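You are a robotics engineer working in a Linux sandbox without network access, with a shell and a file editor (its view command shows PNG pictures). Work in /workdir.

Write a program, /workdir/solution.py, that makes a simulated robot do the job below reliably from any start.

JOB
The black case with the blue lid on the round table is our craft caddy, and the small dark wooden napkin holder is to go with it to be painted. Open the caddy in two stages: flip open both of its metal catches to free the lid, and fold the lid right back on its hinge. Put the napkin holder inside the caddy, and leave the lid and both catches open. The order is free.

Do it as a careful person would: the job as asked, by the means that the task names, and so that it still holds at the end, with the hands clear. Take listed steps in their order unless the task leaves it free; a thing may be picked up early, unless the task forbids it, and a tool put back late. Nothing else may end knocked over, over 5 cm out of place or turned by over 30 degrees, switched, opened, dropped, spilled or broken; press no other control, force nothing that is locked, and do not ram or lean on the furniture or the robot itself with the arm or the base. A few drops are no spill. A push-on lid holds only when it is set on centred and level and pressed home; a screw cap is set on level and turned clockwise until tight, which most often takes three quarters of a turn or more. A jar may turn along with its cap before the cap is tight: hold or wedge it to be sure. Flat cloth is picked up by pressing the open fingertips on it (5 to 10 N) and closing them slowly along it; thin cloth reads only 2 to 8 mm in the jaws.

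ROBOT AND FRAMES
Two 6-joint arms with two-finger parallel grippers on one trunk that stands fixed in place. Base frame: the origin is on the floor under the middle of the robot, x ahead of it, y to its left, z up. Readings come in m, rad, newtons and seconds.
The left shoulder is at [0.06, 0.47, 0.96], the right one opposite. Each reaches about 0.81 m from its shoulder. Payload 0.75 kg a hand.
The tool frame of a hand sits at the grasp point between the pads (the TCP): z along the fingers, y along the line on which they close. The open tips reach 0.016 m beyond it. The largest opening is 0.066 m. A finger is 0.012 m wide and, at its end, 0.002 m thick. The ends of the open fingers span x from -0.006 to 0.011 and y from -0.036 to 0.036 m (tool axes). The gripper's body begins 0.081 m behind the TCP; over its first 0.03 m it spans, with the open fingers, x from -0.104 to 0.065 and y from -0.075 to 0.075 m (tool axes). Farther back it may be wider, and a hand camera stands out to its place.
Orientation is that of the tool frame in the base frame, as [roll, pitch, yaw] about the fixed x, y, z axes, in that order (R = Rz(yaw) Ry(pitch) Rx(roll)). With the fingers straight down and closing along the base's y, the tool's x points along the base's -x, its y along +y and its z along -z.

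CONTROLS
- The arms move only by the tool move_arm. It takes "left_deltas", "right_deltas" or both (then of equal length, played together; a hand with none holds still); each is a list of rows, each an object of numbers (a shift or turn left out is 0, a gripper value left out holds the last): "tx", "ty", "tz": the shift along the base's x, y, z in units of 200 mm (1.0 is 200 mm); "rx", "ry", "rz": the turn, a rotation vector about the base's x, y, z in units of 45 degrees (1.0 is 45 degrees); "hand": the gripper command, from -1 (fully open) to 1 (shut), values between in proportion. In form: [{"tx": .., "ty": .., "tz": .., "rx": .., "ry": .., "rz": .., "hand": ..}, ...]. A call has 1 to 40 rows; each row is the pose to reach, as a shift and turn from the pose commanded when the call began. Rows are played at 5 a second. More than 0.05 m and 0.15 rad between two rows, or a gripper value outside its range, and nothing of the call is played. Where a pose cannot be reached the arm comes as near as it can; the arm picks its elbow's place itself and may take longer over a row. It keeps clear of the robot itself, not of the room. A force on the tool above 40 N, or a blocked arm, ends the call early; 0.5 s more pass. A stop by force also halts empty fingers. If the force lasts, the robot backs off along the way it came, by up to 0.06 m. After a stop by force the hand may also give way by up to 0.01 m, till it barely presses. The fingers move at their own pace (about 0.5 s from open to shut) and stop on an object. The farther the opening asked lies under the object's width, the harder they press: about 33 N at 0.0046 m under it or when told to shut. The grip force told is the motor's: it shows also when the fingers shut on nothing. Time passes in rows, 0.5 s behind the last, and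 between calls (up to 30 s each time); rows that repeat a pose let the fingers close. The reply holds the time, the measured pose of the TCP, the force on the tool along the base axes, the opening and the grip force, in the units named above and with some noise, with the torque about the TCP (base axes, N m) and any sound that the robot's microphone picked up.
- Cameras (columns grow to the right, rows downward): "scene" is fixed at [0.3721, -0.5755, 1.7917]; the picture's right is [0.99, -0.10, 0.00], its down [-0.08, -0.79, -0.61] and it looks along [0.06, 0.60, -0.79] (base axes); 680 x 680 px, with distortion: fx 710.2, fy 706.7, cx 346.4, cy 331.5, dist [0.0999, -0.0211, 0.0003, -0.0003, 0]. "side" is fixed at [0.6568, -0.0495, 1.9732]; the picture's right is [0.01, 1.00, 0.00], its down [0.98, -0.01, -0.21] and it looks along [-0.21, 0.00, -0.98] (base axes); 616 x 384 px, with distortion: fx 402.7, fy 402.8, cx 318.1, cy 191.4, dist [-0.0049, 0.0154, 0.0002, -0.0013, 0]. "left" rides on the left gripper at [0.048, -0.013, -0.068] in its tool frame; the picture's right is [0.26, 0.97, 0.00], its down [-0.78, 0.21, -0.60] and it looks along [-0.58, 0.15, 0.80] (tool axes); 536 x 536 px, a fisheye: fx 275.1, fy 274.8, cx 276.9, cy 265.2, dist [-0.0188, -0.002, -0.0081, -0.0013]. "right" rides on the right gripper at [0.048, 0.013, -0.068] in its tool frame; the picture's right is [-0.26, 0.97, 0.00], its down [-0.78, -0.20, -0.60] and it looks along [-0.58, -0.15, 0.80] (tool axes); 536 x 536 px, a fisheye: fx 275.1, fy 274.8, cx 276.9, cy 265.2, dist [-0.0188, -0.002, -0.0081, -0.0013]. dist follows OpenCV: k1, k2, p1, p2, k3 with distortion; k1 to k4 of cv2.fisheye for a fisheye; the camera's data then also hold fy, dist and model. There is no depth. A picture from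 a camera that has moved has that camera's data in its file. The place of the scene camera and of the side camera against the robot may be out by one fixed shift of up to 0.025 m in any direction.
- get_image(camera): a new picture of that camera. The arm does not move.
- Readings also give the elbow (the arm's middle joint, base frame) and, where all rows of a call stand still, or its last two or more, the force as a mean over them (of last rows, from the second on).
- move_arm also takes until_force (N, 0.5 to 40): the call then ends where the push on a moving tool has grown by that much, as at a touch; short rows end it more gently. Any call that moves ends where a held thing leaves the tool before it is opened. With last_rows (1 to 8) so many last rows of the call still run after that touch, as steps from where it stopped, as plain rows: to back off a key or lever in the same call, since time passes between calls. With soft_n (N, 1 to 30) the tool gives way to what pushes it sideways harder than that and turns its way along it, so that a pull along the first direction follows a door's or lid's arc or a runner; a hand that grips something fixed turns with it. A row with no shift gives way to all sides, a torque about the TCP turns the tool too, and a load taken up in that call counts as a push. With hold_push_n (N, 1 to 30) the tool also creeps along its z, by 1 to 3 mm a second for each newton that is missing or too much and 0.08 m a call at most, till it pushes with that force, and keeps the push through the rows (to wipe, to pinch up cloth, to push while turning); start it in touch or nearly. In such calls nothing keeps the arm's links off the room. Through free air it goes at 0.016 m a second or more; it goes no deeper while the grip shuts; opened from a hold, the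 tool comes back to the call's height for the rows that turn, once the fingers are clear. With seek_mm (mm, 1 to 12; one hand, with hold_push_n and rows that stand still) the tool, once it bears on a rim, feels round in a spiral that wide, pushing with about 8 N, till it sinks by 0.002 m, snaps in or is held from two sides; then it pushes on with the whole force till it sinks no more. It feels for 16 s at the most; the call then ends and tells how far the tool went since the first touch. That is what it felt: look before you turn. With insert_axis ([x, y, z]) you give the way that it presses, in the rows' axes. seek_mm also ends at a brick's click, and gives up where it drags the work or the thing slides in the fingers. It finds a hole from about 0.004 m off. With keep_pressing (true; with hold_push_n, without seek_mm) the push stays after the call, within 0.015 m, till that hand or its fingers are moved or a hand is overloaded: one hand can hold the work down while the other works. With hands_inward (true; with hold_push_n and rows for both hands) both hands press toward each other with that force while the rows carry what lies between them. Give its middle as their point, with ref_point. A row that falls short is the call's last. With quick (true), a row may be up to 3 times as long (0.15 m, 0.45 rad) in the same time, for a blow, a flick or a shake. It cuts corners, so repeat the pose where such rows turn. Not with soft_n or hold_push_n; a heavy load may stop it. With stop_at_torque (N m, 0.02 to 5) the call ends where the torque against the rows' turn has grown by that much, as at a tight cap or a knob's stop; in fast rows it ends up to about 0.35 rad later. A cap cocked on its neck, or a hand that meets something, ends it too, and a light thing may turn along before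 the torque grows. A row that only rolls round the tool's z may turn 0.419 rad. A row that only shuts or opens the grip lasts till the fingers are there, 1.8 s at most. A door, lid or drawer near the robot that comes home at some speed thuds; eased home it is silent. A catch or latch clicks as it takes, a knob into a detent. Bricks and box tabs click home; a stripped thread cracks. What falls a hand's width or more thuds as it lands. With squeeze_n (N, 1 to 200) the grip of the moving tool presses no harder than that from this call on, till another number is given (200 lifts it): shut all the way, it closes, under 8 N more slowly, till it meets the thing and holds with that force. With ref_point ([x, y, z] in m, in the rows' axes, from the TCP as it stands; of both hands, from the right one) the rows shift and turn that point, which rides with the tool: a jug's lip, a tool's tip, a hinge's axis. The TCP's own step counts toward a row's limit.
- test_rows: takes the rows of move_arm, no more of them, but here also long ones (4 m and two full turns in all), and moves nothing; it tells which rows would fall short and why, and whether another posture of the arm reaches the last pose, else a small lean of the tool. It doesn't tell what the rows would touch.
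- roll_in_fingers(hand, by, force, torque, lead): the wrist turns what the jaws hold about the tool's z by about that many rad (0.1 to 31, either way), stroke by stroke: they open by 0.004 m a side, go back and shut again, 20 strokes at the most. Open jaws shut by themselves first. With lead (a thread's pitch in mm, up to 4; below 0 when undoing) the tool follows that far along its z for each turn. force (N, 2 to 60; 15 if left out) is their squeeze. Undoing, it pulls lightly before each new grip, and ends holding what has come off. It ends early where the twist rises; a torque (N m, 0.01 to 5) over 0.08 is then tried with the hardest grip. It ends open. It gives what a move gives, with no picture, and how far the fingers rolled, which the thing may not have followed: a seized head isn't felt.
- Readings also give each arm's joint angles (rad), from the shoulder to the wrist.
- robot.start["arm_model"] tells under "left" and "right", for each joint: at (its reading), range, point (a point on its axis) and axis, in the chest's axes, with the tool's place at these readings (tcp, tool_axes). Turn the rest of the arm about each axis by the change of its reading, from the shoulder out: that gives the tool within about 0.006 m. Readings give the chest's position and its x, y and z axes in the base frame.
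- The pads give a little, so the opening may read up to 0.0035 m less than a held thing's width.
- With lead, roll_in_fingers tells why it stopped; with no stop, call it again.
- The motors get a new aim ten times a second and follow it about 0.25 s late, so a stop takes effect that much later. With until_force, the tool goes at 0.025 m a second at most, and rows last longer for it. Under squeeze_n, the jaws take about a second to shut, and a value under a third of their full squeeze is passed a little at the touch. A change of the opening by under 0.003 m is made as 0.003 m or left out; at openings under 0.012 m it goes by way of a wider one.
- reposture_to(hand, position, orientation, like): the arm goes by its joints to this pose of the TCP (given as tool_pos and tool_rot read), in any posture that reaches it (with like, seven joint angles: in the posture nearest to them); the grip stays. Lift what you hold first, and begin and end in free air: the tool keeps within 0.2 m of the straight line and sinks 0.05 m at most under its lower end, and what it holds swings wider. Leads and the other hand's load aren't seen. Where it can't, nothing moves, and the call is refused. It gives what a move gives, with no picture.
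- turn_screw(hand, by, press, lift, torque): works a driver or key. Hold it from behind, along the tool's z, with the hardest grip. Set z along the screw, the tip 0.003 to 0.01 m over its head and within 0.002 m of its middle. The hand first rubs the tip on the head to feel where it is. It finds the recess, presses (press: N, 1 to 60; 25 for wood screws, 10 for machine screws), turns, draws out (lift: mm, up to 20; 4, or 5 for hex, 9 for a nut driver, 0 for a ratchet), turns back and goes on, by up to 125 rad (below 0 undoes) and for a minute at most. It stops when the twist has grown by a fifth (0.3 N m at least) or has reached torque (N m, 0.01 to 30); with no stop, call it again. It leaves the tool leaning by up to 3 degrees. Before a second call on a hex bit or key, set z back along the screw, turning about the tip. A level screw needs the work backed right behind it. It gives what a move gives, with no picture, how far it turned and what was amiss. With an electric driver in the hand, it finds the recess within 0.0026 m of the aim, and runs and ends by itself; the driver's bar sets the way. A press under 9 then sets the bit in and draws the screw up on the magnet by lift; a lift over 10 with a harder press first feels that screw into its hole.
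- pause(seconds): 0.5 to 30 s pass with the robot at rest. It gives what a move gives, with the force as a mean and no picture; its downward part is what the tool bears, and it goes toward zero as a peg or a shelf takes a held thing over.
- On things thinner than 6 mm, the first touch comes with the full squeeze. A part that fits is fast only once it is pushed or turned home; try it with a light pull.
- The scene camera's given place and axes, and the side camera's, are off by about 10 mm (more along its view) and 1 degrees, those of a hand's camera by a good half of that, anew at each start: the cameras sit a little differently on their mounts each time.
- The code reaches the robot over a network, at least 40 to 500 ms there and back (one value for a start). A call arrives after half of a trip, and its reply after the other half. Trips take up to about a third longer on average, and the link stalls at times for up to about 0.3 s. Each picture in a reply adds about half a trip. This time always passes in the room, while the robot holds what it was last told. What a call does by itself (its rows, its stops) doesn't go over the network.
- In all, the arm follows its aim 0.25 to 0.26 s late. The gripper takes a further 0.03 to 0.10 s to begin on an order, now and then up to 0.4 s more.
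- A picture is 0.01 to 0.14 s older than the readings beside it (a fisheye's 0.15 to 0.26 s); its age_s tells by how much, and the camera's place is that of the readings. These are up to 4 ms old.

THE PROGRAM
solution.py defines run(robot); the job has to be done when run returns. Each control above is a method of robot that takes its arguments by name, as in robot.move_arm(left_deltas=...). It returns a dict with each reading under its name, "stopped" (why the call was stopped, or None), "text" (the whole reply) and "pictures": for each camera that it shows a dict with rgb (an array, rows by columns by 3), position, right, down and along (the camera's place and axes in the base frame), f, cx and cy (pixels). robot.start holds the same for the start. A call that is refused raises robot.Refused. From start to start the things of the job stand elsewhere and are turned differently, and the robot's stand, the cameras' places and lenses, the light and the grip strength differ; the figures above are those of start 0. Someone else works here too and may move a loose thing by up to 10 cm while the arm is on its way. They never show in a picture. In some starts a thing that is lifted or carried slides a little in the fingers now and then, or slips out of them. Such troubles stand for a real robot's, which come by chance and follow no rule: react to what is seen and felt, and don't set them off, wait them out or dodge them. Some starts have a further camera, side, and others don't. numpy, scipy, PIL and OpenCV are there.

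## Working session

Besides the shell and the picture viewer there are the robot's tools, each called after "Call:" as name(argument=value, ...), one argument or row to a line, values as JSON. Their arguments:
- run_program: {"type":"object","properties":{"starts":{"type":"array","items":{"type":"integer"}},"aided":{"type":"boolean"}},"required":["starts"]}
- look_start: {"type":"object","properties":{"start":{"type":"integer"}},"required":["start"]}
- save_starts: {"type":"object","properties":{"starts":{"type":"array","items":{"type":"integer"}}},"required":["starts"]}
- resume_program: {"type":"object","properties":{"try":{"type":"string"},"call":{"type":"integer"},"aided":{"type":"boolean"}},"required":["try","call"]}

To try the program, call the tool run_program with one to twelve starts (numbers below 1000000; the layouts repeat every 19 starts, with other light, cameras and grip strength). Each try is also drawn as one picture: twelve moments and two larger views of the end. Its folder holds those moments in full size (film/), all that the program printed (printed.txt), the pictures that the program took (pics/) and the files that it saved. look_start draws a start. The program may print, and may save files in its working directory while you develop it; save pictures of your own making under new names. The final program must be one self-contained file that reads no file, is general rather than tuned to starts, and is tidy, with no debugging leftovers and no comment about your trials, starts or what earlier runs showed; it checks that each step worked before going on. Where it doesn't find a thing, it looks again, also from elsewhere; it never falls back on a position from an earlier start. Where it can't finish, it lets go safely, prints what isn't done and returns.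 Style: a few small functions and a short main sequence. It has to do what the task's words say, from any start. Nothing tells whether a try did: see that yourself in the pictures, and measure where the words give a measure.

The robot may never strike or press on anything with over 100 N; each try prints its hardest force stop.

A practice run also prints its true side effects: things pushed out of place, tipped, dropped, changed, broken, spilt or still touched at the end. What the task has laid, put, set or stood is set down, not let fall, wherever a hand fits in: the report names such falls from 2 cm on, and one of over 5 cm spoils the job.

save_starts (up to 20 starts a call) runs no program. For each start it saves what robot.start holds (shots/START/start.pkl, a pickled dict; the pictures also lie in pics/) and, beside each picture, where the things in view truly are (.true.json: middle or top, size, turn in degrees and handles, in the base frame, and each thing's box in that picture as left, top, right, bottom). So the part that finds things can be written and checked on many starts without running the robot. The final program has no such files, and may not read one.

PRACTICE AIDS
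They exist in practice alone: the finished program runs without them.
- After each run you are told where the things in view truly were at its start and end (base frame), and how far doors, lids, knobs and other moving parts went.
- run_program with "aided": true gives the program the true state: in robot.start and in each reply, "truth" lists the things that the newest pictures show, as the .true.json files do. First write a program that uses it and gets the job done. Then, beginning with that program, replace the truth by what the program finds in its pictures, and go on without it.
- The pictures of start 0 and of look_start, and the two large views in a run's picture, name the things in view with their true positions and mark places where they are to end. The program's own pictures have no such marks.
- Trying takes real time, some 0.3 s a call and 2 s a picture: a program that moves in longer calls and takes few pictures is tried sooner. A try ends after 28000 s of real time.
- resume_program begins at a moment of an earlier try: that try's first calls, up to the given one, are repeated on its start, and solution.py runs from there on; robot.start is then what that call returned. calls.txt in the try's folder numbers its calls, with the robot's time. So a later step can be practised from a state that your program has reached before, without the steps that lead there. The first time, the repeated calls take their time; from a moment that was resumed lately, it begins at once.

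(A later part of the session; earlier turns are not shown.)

View /tmp/m.png

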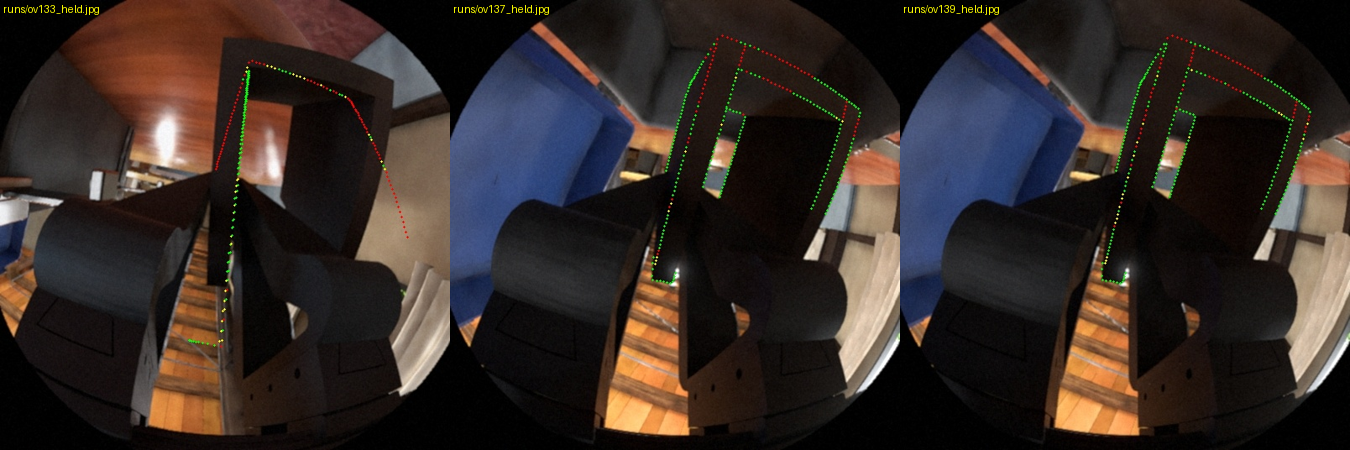

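```bash
cd /workdir; wc -l src/*.py; cat src/1_geometry.py src/3_planning.py
```

```text
   85 src/1_geometry.py
  297 src/2_models.py
  465 src/3_planning.py
  191 src/4_arm.py
  545 src/5_job.py
 1583 total
"""Open the craft caddy (both catches, then the lid) and stand the napkin holder in it.

Poses are 4x4 matrices, lengths metres, angles degrees. The caddy's frame has its origin on the
table under its middle, u along its length, v from the catches to the hinge and z up.
"""
import copy
from collections import Counter, namedtuple
from contextlib import suppress
from functools import partial
from itertools import islice, product

import cv2
import numpy as np
from numpy.lib.stride_tricks import sliding_window_view
from numpy.linalg import inv, norm
from scipy.ndimage import gaussian_filter, label, map_coordinates
from scipy.sparse.csgraph import dijkstra
from scipy.spatial import ConvexHull
from scipy.spatial.distance import cdist
from scipy.spatial.transform import Rotation

U, V, UP = np.eye(3)
TABLE, TABLE_MIDDLE, TABLE_RADIUS = 0.83, (0.95, -0.05), 0.68


class Setback(Exception):
    """A step did not go as it should."""


# ---------------------------------------------------------------- geometry

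def shift(p):
    """Translation(s) by p."""
    p = np.asarray(p, float)
    T = np.tile(np.eye(4), p.shape[:-1] + (1, 1))
    T[..., :3, 3] = p
    return T


def spin(axis, degrees, point=(0, 0, 0)):
    """Rotation(s) about the unit axis through point."""
    a = np.radians(degrees)[..., None, None]
    K = np.zeros((4, 4))
    K[:3, :3] = np.cross(np.eye(3), axis)
    return shift(point) @ (np.eye(4) + np.sin(a) * K + (1 - np.cos(a)) * K @ K) @ shift(-np.asarray(point))


def pose(p, rotation):
    T = shift(p)
    T[..., :3, :3] = rotation.as_matrix()
    return T


def apply(T, points):
    return np.asarray(points) @ np.swapaxes(T[..., :3, :3], -1, -2) + (T[:3, 3] if T.ndim == 2 else T[..., None, :3, 3])


def rotvec(T):
    return Rotation.from_matrix(T[:3, :3]).as_rotvec()


def spread(*deviations):
    return np.diag(np.square(deviations))


def apart(A, B):
    """Distance and angle between two poses."""
    return np.array([norm((A - B)[:3, 3]), np.degrees(norm(rotvec(A @ inv(B))))])


def grid(*axes):
    return np.array(list(product(*axes)), float)


def level(T):
    """The upright pose on the table that is nearest to T."""
    return shift([T[0, 3], T[1, 3], TABLE]) @ spin(UP, np.degrees(np.arctan2(T[1, 0], T[0, 0])))


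def between(A, B, step, turn):
    """Poses after A up to B, at most step and turn (rad) apart."""
    d, w = (B - A)[:3, 3], rotvec(B @ inv(A))
    n = int(np.ceil(max(1, norm(d) / step, norm(w) / turn)))
    t = np.arange(1, n + 1)[:, None] / n
    return list(pose(A[:3, 3] + t * d, Rotation.from_rotvec(t * w) * Rotation.from_matrix(A[:3, :3])))


# ---------------------------------------------------------------- kinematics and clearance

SHOULDER = {"left": np.array([0.06, 0.47, 0.96]), "right": np.array([0.06, -0.47, 0.96])}
OTHER = {"left": "right", "right": "left"}
UPPER_ARM, FOREARM, WRIST = 0.3058, 0.3, 0.2
PARKED = np.array([0, -19, 62, 0, 104, 0.0])
DOWN = spin(V, 180.0)
WIDE = 0.066
IMPOSSIBLE, HANDOVER = np.inf, 4
ROUND_THE_INSIDE = [(-1, 1, -1, -0.095), (-1, 1, 0.095, 1), (-1, -0.191, -1, 1), (0.191, 1, -1, 1)]

Plan = namedtuple("Plan", "cost side path")


def joints(side, T):
    """Joint angles that put the tool at T, and the distance from shoulder to wrist."""
    w = T[..., :3, 3] - WRIST * T[..., :3, 2] - SHOULDER[side]
    stretch = norm(w, axis=-1)
    d = np.clip(stretch, 0.05, UPPER_ARM + FOREARM - 1e-4)
    waist = np.degrees(np.arctan2(w[..., 1], w[..., 0]))
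    lift = np.degrees(np.arccos(w[..., 2] / stretch) - np.arccos((UPPER_ARM**2 + d**2 - FOREARM**2) / (2 * UPPER_ARM * d)))
    elbow = np.degrees(np.arccos((d**2 - UPPER_ARM**2 - FOREARM**2) / (2 * UPPER_ARM * FOREARM)))
    M = spin(V, -lift - elbow) @ spin(UP, -waist) @ T
    wrist = np.degrees([np.arctan2(M[..., 1, 2], M[..., 0, 2]), np.arccos(np.clip(M[..., 2, 2], -1, 1)),
                        np.arctan2(M[..., 2, 1], -M[..., 2, 0])])
    return np.stack([waist, lift, elbow, *wrist], -1), stretch


def links(side, q):
    """Poses of elbow and tool at the joint angles q."""
    q = np.moveaxis(q, -1, 0)
    elbow = shift(SHOULDER[side]) @ spin(UP, q[0]) @ spin(V, q[1]) @ shift(UPPER_ARM * UP) @ spin(V, q[2])
    return elbow, elbow @ shift(FOREARM * UP) @ spin(UP, q[3]) @ spin(V, q[4]) @ spin(UP, q[5]) @ shift(WRIST * UP)


def ridges(width, depths):
    """Points on the outer edges of the fingers, so far behind their ends."""
    return np.array([(x, s * (width / 2 + 0.002 + 0.4 * d), 0.0155 - d) for d in depths for s in (-1, 1)
                     for x in (-0.0006 - 0.33 * d, 0.0093 + 0.22 * d)])


def hand_points(width, free_depth):
    """Points that outline the hand, leaving out the fingers' last free_depth."""
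    half = max(0.06, width / 2 + 0.042)
    return np.vstack([ridges(width, np.linspace(free_depth, 0.07, 4)),
                      grid(np.linspace(-0.04, 0.035, 4), np.linspace(-half, half, 6), [-0.111, -0.091, -0.072]),
                      grid([-0.104, -0.075], [-0.023, 0.023], [-0.13, -0.105, -0.081]),
                      grid([0.065], [-0.03, 0, 0.03], [-0.085, -0.06])])


def distance(points, blocks):
    """Distance from points (..., n, 3) to the nearest of the blocks, each a pose and two corners."""
    nearest = np.inf
    for T, low, high in blocks:
        p = apply(inv(T), points)
        x, y, z = np.moveaxis(np.maximum(low - p, p - high), -1, 0)
        outside = np.sqrt(np.maximum(x, 0)**2 + np.maximum(y, 0)**2 + np.maximum(z, 0)**2)
        nearest = np.minimum(nearest, outside + np.minimum(np.maximum(np.maximum(x, y), z), 0))
    return nearest


def excess(x, easy, limit):
    """A cost that grows from 0 at easy to 1 at the limit, and steeply over the little that is possible beyond."""
    e = np.maximum((x - easy) / (limit - easy), 0)
    return np.where(e > 1.12, IMPOSSIBLE, e**2 + 60 * np.maximum(e - 1, 0))


def strain(side, paths):
    """How near each path (..., poses, 4, 4) comes to the limits of the arm."""
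    q, stretch = joints(side, paths)
    jump = np.abs(np.diff(q, axis=-2, prepend=q[..., :1, :])).max(-1)
    terms = [3 * excess(stretch, 0.53, 0.593), excess(stretch, 0.26, 0.19), excess(q[..., 1], 68, 79),
             excess(q[..., 4], 35, 14), excess(q[..., 4], 105, 120), excess(jump, 50, 100),
             excess(np.abs(q[..., 3]), 120, 165), excess(np.abs(q[..., 5]), 120, 165)]
    return sum(t.max(-1) for t in terms)


def arm_gap(side, paths, blocks):
    """Clearance of forearm and wrist at each pose."""
    elbow, _ = links(side, joints(side, paths)[0])
    spine = [apply(elbow, np.outer(np.linspace(0, FOREARM, 7), UP)), apply(paths, np.outer([-0.17, -0.14], UP))]
    return distance(np.concatenate(spine, -2), blocks).min(-1) - 0.04


def room(side, paths, blocks, hand, margin=0.025):
    """Clearance at each pose, in margins; the nearer the fingertips, the less of it is needed."""
    wanted = np.clip(0.2 * np.abs(hand[:, 2] - 0.0155), 0.005, margin)
    return np.minimum((distance(apply(paths, hand), blocks) / wanted).min(-1), arm_gap(side, paths, blocks) / margin)


def costs(side, paths, blocks, width, preference=0.0):
    """The cost of each path; clearance is only worked out for paths within reach."""
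    cost = strain(side, paths) + preference
    good = cost < IMPOSSIBLE
    if good.any():
        cost[good] += 3 * excess(room(side, paths[good], blocks, hand_points(width, 0.025)).min(-1), 1, 0.25)
    return cost


def best(paths, blocks, width, preference, hands):
    """The cheapest of the paths for any of the hands, which are given with their handicaps."""
    found = {side: costs(side, paths, blocks, width, preference + handicap) for side, handicap in hands.items()}
    return min((Plan(c.min(), side, paths[c.argmin()]) for side, c in found.items()), key=lambda p: p.cost)


def feasible(plan, what):
    if plan.cost == IMPOSSIBLE:
        raise Setback(f"{what} is out of reach")
    return plan


class Scene:
    """Where the things stand. For planning, caddy and lid may hold one value for each pose of a path."""

    def __init__(self):
        self.caddy = self.holder = None
        self.catches, self.lid, self.clutter = dict.fromkeys(CATCHES, 0.0), 0.0, []
        self.mishaps = Counter()

    def hands(self, sides=SHOULDER):
        """The hands with their handicaps: one that keeps failing at a step gives way to the other."""
        return {side: 2.5 * self.mishaps[side] for side in sides}

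    def but(self, **changes):
        other = copy.copy(self)
        vars(other).update(changes)
        return other

    def but_catch(self, u):
        return self.but(catches={k: a for k, a in self.catches.items() if k != u})

    def shape(self):
        """The caddy as it should look. A half open lid stands at no exact angle, so it only counts as hiding things."""
        body, *rest = caddy_shape(self.catches, self.lid)
        return [body] + placed(np.eye(4), rest, None if self.lid in (0, LID_OPEN) else IGNORED)

    def in_caddy(self, point):
        return self.lid == LID_OPEN and (np.abs(apply(inv(self.caddy), point)) < (0.2, 0.104, RIM)).all()

    def catch_block(self, u):
        return self.caddy @ catch_turn(u, self.catches[u]), (-0.02, -0.13, 0.1), (0.02, HOOK_EDGE, 0.188)

    def loose_blocks(self):
        holder = [] if self.holder is None else [(self.holder, *HOLDER_BOUNDS)]
        return holder + [(shift(p), (-0.02, -0.02, -0.02), (0.02, 0.02, 0.025)) for p in self.clutter]

    def blocks(self, height=0.04, hollow=False):
        """What the arms keep clear of: the table up to that height, the trunk, the wall and the things."""
        blocks = self.loose_blocks() + [(np.eye(4), *corners) for corners in [
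            ((-9, -9, -9), (9, 9, TABLE + (0.2 if self.caddy is None else height))),
            ((-9, -9, -9), (0.21, 9, 0.9)), ((0.2, 0.62, -9), (9, 9, 9))]]
        if self.caddy is not None:
            top = self.caddy @ lid_turn(self.lid)
            blocks += [(top, (-0.2, -0.102, 0.124), (0.2, 0.104, LID_TOP)), (top, (-0.08, -0.01, LID_TOP), (0.08, 0.01, 0.195))]
            blocks += [(self.caddy, (a, c, 0), (b, d, RIM)) for a, b, c, d in (ROUND_THE_INSIDE if hollow else [(-0.2, 0.2, -0.104, 0.106)])]
            blocks += map(self.catch_block, self.catches)
        return blocks


def reachable(side, poses):
    return list(joints(side, poses[strain(side, poses[:, None]) < IMPOSSIBLE])[0])


def detours(side, T):
    """Joint angles near T that are drawn back, sideways or up."""
    q = joints(side, T)[0]
    home = (SHOULDER[side] - T[:3, 3]) * [1, 1, 0]
    home /= norm(home)
    ways = np.array([UP, home, -T[:3, 2], 0.7 * (home + UP), np.cross(UP, home), np.cross(home, UP)])
    drawn = [q + k * (PARKED - q) * [0, 1, 1, 0, wrist, 0] for k, wrist in ((0.5, 0), (1, 0), (1, 1))]
    return reachable(side, shift(np.vstack([0.07 * ways, 0.16 * ways])) @ T) + drawn


def stations(side, start, goal):
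    """Joint angles on, over and beside the straight way."""
    t = np.linspace(0, 1, 5)[:, None]
    across = (goal - start)[:3, 3]
    line = pose(start[:3, 3] + t * across, Rotation.from_rotvec(t * rotvec(goal @ inv(start))) * Rotation.from_matrix(start[:3, :3]))
    return reachable(side, (shift(grid((-0.16, -0.08, 0), [0], (0, 0.06, 0.14, 0.3)))[:, None] @ line).reshape(-1, 4, 4))


def from_edge(T):
    return TABLE_RADIUS - norm(T[..., :2, 3] - TABLE_MIDDLE, axis=-1)


def hazard(holder):
    """How bad it would be if the holder fell from there."""
    return 8 * (holder[..., 2, 3] - TABLE) + 60 * np.clip(0.1 - from_edge(holder), 0, 0.1) + 3 * (1 - holder[..., 2, 2])


def route(side, start, goal, blocks, opening, load=None):
    """A short way by the joints from start to goal, well clear of the blocks; with a load, low over the table."""
    def gap(poses):
        return np.minimum(distance(apply(poses, hand), blocks).min(-1), arm_gap(side, poses, blocks))

    hand, margin, ends = hand_points(opening, 0), 0.06, np.array([start, goal])
    if load is not None:
        hand, margin = np.vstack([hand, apply(load, HOLDER_POINTS)]), 0.045
    nodes = np.array([*joints(side, ends)[0], *detours(side, start), *detours(side, goal), *stations(side, start, goal)])
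    legs = links(side, np.linspace(nodes[:, None], nodes, 13, axis=2))[1]
    length = 0.02 + norm(np.diff(legs[..., :3, 3], axis=2), axis=-1).sum(2) + 0.001 * np.abs(nodes[:, None] - nodes).max(2)
    from_ends = norm(legs[..., None, :3, 3] - ends[:, :3, 3], axis=-1)
    wanted = np.minimum(margin, (gap(ends) + 5 * margin * from_ends).min(-1))
    cramped = np.maximum(wanted[:, 0, 0] - gap(legs[:, 0, 0]), 0)
    lack, checked = np.maximum(cramped[:, None], cramped), np.zeros(length.shape, bool)
    length *= 1 if load is None else (1 + hazard(legs @ load).mean(2)) / 3
    while True:
        before = dijkstra(length * (1 + 15 * lack) + 1500 * lack**2, indices=1, return_predecessors=True)[1]
        chain = [0]
        while chain[-1] != 1:
            chain.append(before[chain[-1]])
        used = chain[1:], chain[:-1]
        if checked[used].all():
            return np.concatenate(legs[used[::-1]][:, 1:])
        lack[used], checked[used] = np.maximum(wanted[used] - gap(legs[used]), 0).max(1), True


# ---------------------------------------------------------------- the manoeuvres, in the caddy's frame

TIP = np.array([0.0045, 0, 0.0155])
CLOSED_TIP = ridges(0, np.linspace(0, 0.03, 31))


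def release_path(u, skew, lean, roll):
    """Above the catch, then shut fingertips on the lid right behind its hook, the outer one tilted up."""
    R = spin(UP, skew) @ spin(U, -11.0) @ spin(V, lean) @ DOWN @ spin(UP, roll)
    points = apply(R, CLOSED_TIP)
    low = points[:, 2].min()
    beside_hook = points[points[:, 2] < low + 0.005]
    x, y, _ = beside_hook[beside_hook[:, 1].argmin()]
    on_lid = shift([u - x - 0.01 * np.sin(np.radians(skew)), HOOK_EDGE + 0.0045 - y, LID_TOP - low]) @ R
    return shift([(0, -0.03, 0.025) - 0.06 * R[:3, 2], (0, 0, 0.011), (0, 0, 0)]) @ on_lid


def fold_path(u, lean, outward, roll):
    """Two strokes: against the hook to open it half way, then down the inside of its plate."""
    R = spin(U, outward) @ spin(V, lean) @ DOWN @ spin(UP, roll)
    corners = apply(R, CLOSED_TIP[:4])
    tip = corners.mean(0) * [1, 1, 0] + corners.min(0) * UP
    way = [(-0.091, 0.197), (-0.091, 0.183), (-0.112, 0.175), (-0.135, 0.172), (-0.155, 0.162), (-0.15, 0.195),
           (-0.122, 0.195), (-0.124, 0.175), (-0.126, 0.16), (-0.145, 0.143), (-0.16, 0.122), (-0.164, 0.088), (-0.155, 0.17)]
    way = np.array([(u, v, z) for v, z in way]) - tip
    above = way[0] + (0, -0.035, 0.01) - 0.06 * R[:3, 2]
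    return shift([above, *way, above]) @ R


LIP_ANGLES = np.array([0, 0, 0, 0, 8, 18, 30, 42, 54, 66, 78, 86.0])


def lip_path(u, yaw, swing, pitch, roll):
    """Shut fingertips under the lid's lip, pressed lightly into its corner while the lid swings up."""
    t = np.minimum(LIP_ANGLES / 70, 1)
    R = spin(UP, yaw + t * swing) @ spin(U, 90 - pitch - 8 * t) @ DOWN @ spin(UP, roll + 90)
    lid = lid_turn(LIP_ANGLES)
    points = apply(inv(lid) @ R, CLOSED_TIP) - inv(lid)[:, None, :3, 3]
    front = points[..., 1].max(1)
    top = np.where(points[..., 1] > front[:, None] - 0.006, points[..., 2], -1).max(1)
    inward = np.interp(LIP_ANGLES, [0, 42, 54, 78], [0.002, 0.008, 0.014, 0.035])
    where = np.column_stack([u - points[:, :4, 0].mean(1), -0.104 + inward - front, 0.127 - top])
    where[:3] += [(0, -0.05, 0.04), (0, -0.022, -0.012), (0, 0, -0.012)]
    R[:, :3, 3] = apply(lid, where[:, None])[:, 0]
    return R


def handle_grip(u, lean, rock, roll, back):
    """Fingers across the carrying handle, or so far back from there."""
    return (shift([u, 0, 0.1913]) @ spin(U, rock) @ spin(V, lean) @ DOWN @ spin(UP, roll)
            @ shift(np.multiply.outer(0.011 - back, UP) - TIP))


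HANDLE_ANGLES = np.array([0, 0, 0, 10, 25, 40, 55, 70, 86, 96, LID_OPEN, LID_OPEN])


def handle_path(u, lean, lean_end, lead, roll):
    """The lid swung by its handle to past its balance; from there on the hand only draws back."""
    rock = np.interp(HANDLE_ANGLES, [0, 40, 86, LID_OPEN], [-lead, -0.75 * lead, -0.75 * lead, 22 - 0.75 * lead])
    back = np.array([0.085, 0.04, 0, 0, 0, 0, 0, 0, 0, 0.006, 0.014, 0.05])
    return lid_turn(HANDLE_ANGLES) @ handle_grip(u, np.interp(HANDLE_ANGLES, [0, 86], [lean, lean_end]), rock, roll, back)


def push_path(angles, u, lean, outward, roll):
    """Shut fingertips against the inside of the lid's front edge while it stands at those angles."""
    tips = apply(lid_turn(angles), [(u, -0.08, 0.115)])[:, 0]
    tips[[0, -1], 2] += 0.05
    return shift(tips) @ spin(U, outward) @ spin(V, lean) @ DOWN @ spin(UP, roll) @ shift(-TIP)


def plan_release(scene, u):
    options = grid(range(-30, 31, 10), range(-32, 33, 8), (0, 180))
    paths = scene.caddy @ np.array([release_path(u, *o) for o in options])
    camera_under = np.maximum(-paths[:, 0, 2, 0], 0)
    return best(paths, scene.but_catch(u).blocks(), 0.02, ((options[:, :2] / (20, 35))**2).sum(1) + 3 * camera_under, scene.hands())


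def plan_fold(scene, u):
    options = grid(range(-54, 55, 6), (-6, 0, 8, 16, 24), (0, 90, 180, 270))
    paths = scene.caddy @ np.array([fold_path(u, *o) for o in options])
    return best(paths, scene.but_catch(u).blocks(), 0, ((options[:, :2] / (50, 30))**2).sum(1) + options[:, 2] % 180 / 180, scene.hands())


def plan_lip(scene, sides):
    options = grid((-0.014, 0, 0.014), range(-40, 41, 10), (-30, 0, 30), (8, 16), (0, 90, 180, 270))
    paths = scene.caddy @ np.array([lip_path(*o) for o in options])
    blocks = scene.but(lid=np.where(LIP_ANGLES > 50, LID_OPEN, LIP_ANGLES)).blocks()
    return best(paths, blocks, 0, ((options[:, :4] / (0.02, 35, 50, 14))**2).sum(1), scene.hands(sides))


def plan_handle(scene, sides):
    options = grid((-0.035, 0, 0.035), range(-48, 49, 8), range(-48, 49, 8), (0, 12), (0, 180))
    u, lean, lean_end, lead = options[:, :4].T
    sensible = (np.abs(lean - lean_end) <= 24) & (u * lean >= 0)
    preference = (u / 0.06)**2 + (lean / 60)**2 + ((lean - lean_end) / 40)**2 + (lead / 25)**2
    paths = scene.caddy @ np.array([handle_path(*o) for o in options[sensible]])
    return best(paths, scene.but(lid=HANDLE_ANGLES).blocks(), 0.03, preference[sensible], scene.hands(sides))


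def plan_push(scene, sides):
    angles = np.array([scene.lid - 15, scene.lid - 15, scene.lid, 80, 90, 100, 100])
    options = grid((-0.14, -0.06, 0, 0.06, 0.14), range(-60, 61, 15), range(-30, 91, 15), (0, 90, 180, 270))
    paths = scene.caddy @ np.array([push_path(angles, *o) for o in options])
    blocks = scene.but(lid=np.maximum(angles + 4, scene.lid)).blocks()
    return best(paths, blocks, 0, ((options[:, :3] / (0.2, 60, 90))**2).sum(1), scene.hands(sides))


def plan_slide(scene, target):
    """Down on the handle, across to where the caddy is to stand, and up again."""
    options = grid((-0.04, 0, 0.04), range(-48, 49, 8), range(-24, 25, 8), (0, 180))
    grips = np.array([handle_grip(*o, np.array([0.085, 0.04, 0, 0, 0.06])) for o in options])
    stands = np.array([scene.caddy] * 3 + [target] * 2)
    return best(stands @ grips, scene.but(caddy=stands).blocks(), 0.03, ((options[:, :3] / (0.06, 60, 20))**2).sum(1), scene.hands())


def crowding(scene, target):
    """The cost of the caddy coming near the table's edge, the robot's trunk or other things on its way to the target."""
    way = np.array(between(scene.caddy, target, 0.03, 0.1))
    swept = apply(way, grid(np.linspace(-0.197, 0.197, 21), np.linspace(-0.1, 0.1, 11), [0.02])).reshape(-1, 3)
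    catch_ends = np.vstack([apply(way @ catch_turn(u, a), CATCH[-1].points) for u, a in scene.catches.items()])
    body_gap, catch_gap = (np.min(distance(points, scene.loose_blocks())) for points in (swept, catch_ends))
    return (excess(from_edge(target), 0.14, 0.08) + excess(swept[:, 0].min(), 0.27, 0.22)
            + 3 * excess(body_gap, 0.07, 0.015) + 8 * excess(catch_gap, 0.05, -0.025))


def plan_view(scene, side, eye, point):
    """A pose from which the hand camera looks down on the point, if possible with nothing in between."""
    far, around, tilt, roll = grid((0.24, 0.32, 0.42), range(0, 360, 20), (10, 25, 40, 55), range(-90, 91, 45)).T
    cameras = (shift(point) @ spin(UP, around) @ spin(V, tilt) @ shift(np.outer(far, UP)) @ DOWN
               @ spin(UP, roll + 90) @ spin(U, -12.0))
    sight = np.linspace(cameras[:, :3, 3], point + 0.02 * UP, 30, axis=1)
    hidden = distance(sight, scene.but(holder=None).blocks(0, hollow=scene.in_caddy(point))).min(1) < 0
    return best((cameras @ eye)[:, None], scene.blocks(), WIDE, (far / 0.3)**2 + (tilt / 45)**2 + 5 * hidden, {side: 0})


# ---------------------------------------------------------------- the napkin holder's way, in its own frame

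PIVOTS = (0, 12, 24, 36, 48)
AJAR = 0.04


def plate_grip(lean, plate, roll):
    """Fingers on one plate of the holder, leaning along it."""
    x, z = (0.02, 0.038) if abs(lean) < 90 else (0.03, 0.054)
    return shift([-x * np.clip(lean / 30, -1, 1), 0.0215 * plate, z]) @ spin(V, -lean) @ DOWN @ spin(UP, roll) @ shift(-TIP)


GRIPS = np.array([plate_grip(*g) for g in grid([*range(-75, 76, 15), -135, -120, 120, 135], (-1, 1), (0, 180))])


def pick_path(holder, grip):
    """A look from above, and three poses going in on the plate. A plate that lies flat is taken at a slant."""
    tool = holder @ grip
    axis, slant = np.cross(UP, tool[:3, 2]) + 1e-9, np.degrees(np.arccos(np.clip(-tool[2, 2], -1, 1)))
    look, tool = spin(axis / norm(axis), [slant / 2, 28 * (abs(holder[2, 1]) > 0.7)], tool[:3, 3]) @ tool
    return np.array([look @ shift(-0.105 * UP), *tool @ shift(np.outer((-0.06, -0.016, 0), UP))])


def plan_lift(scene, side, tool, load):
    """Off the table; and aside first, if the holder stands close to something or under a catch."""
    aside = grid(*[np.linspace(-0.06, 0.06, 7)] * 2, [0])
    paths = shift(aside[:, None] * [[0.4], [1], [1]] + np.outer((0.003, 0.006, 0.03), UP)) @ tool
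    lack = np.maximum(0.045 - distance(apply(paths @ load, HOLDER_POINTS), scene.blocks(-1)).min(2), 0)
    dislike = 100 * lack.sum(1) + 20 * norm(aside, axis=1) + 50 * np.maximum(0.08 - from_edge(paths[:, 1] @ load), 0)
    return best(paths, scene.blocks(-1), 0.007, dislike, {side: 0})


def toil(side, A, B):
    """The cost of carrying something from tool poses A to B."""
    return (np.abs(joints(side, A)[0] - joints(side, B)[0]).max(-1) / 120)**2


def plan_place(scene, side, grip, pivots=(0,)):
    """The way down to the caddy's floor for a holder gripped so. The floor may turn it in the fingers by one of the pivots."""
    spots = grid(np.linspace(-0.125, 0.125, 11), (-0.04, -0.02, 0, 0.02, 0.04), [FLOOR], range(0, 360, 15))
    stands, ahead, plans = shift(spots[:, :3]) @ spin(UP, spots[:, 3]), np.copysign(1, grip[0, 2]), []
    for pivot in pivots:
        outline = grid((-0.05, 0.05 + 0.0013 * pivot), (-0.025, 0.025), [0]) * ahead
        gap = ((0.19, 0.094) - np.abs(apply(stands, outline))[..., :2]).min((1, 2))
        paths = (scene.caddy @ shift(np.outer((0.15 + 0.001 * pivot, 0.075, 0), UP)) @ stands[gap > 0.02, None]
                 @ spin(V, ahead * pivot, apply(grip, TIP)) @ grip)
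        plans.append(best(paths, scene.blocks(0, hollow=True), 0.03, excess(gap[gap > 0.02], 0.045, 0.02) + pivot / 8, {side: 0}))
    return min(plans, key=lambda p: p.cost)


def free_places(scene, ys, heights, near):
    """Clear upright poses of the holder on or over the table, and how little each is liked."""
    spots = grid(np.arange(0.35, 0.56, 0.04), ys, TABLE + np.array(heights), range(0, 360, 30))
    stands = shift(spots[:, :3]) @ spin(UP, spots[:, 3])
    dislike = (excess(distance(apply(stands, HOLDER_POINTS), scene.blocks(-1)).min(1), 0.06, 0.035)
               + excess(from_edge(stands), 0.18, 0.06)
               + 12 * (spots[:, 2] - TABLE - heights[0]) + (norm(spots[:, :2] - near[:2, 3], axis=1) / 0.25)**2)
    return stands[dislike < IMPOSSIBLE], dislike[dislike < IMPOSSIBLE]


def plan_put_back(scene, side, grip, near):
    stands, dislike = free_places(scene, np.arange(-0.48, 0.41, 0.04), [0], near)
    return best(shift(np.outer((0.07, 0.05, 0), UP)) @ stands[:, None] @ grip, scene.blocks(0), 0.03, dislike, {side: 0})


def pair_costs(grips):
    """How near two hands come to each other, for each of these grips of one and each grip of the other."""
    hand = hand_points(0.03, 0)
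    gaps = np.array([[cdist(a, b).min() for b in apply(GRIPS, hand)] for a in apply(grips, hand)])
    return np.where(grips[:, :3, 2] @ GRIPS[:, :3, 2].T > 0.2, IMPOSSIBLE, 4 * excess(gaps, 0.055, 0.024))


def meeting_costs(side, stands, blocks, grips, ends):
    """The cost of each grip at each meeting place, and of the way between there and that grip's end pose."""
    return np.array([costs(side, stands[:, None] @ grip @ shift([-0.08 * UP, 0 * UP]), blocks, AJAR, toil(side, stands @ grip, end))
                     for grip, end in zip(grips, ends)])


def plan_delivery(scene, side, holder, grips, pivots=(0,)):
    """For each of that hand's grips: the cost of getting the holder from that pose into the open caddy,
    and the other hand's grip and the meeting place if it has to change hands."""
    scene, plans = scene.but(lid=LID_OPEN, holder=None), []
    for grip in grips:
        cost, _, path = plan_place(scene, side, grip, pivots)
        plans.append((cost + toil(side, holder @ grip, path[0]), None, None))
    if min(p[0] for p in plans) < HANDOVER:
        return plans
    pairs = pair_costs(grips)
    places = {j: p for j in np.flatnonzero(pairs.min(0) < IMPOSSIBLE) if (p := plan_place(scene, OTHER[side], GRIPS[j])).cost < IMPOSSIBLE}
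    if places:
        takes = list(places)
        stands, dislike = free_places(scene, np.arange(-0.18, 0.25, 0.06), (0.06, 0.17, 0.26), scene.caddy)
        take = meeting_costs(OTHER[side], stands, scene.blocks(0), GRIPS[takes], [p.path[0] for p in places.values()])
        take += [[p.cost] for p in places.values()]
        for i, give in enumerate(meeting_costs(side, stands, scene.blocks(0), grips, holder @ grips)):
            total = HANDOVER + dislike + give + take + pairs[i, takes, None]
            j, k = np.unravel_index(total.argmin(), total.shape)
            plans[i] = min(plans[i], (total[j, k], GRIPS[takes[j]], stands[k]), key=lambda p: p[0])
    return plans


def plan_pick(scene, sides):
    """The cost, hand and grip that serve best for the holder's whole way."""
    plans, paths = [(IMPOSSIBLE, None, None)], np.array([pick_path(scene.holder, grip) for grip in GRIPS])
    for side in sides:
        cost = costs(side, paths, scene.but(holder=None).blocks(0), AJAR, 1.5 * (1 + paths[:, 3, 2, 2]))
        grips, cost = GRIPS[cost < IMPOSSIBLE], cost[cost < IMPOSSIBLE]
        if len(grips):
            cost += [p[0] for p in plan_delivery(scene, side, scene.holder, grips)]
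            plans.append((cost.min(), side, grips[cost.argmin()]))
    return min(plans, key=lambda p: p[0])
```

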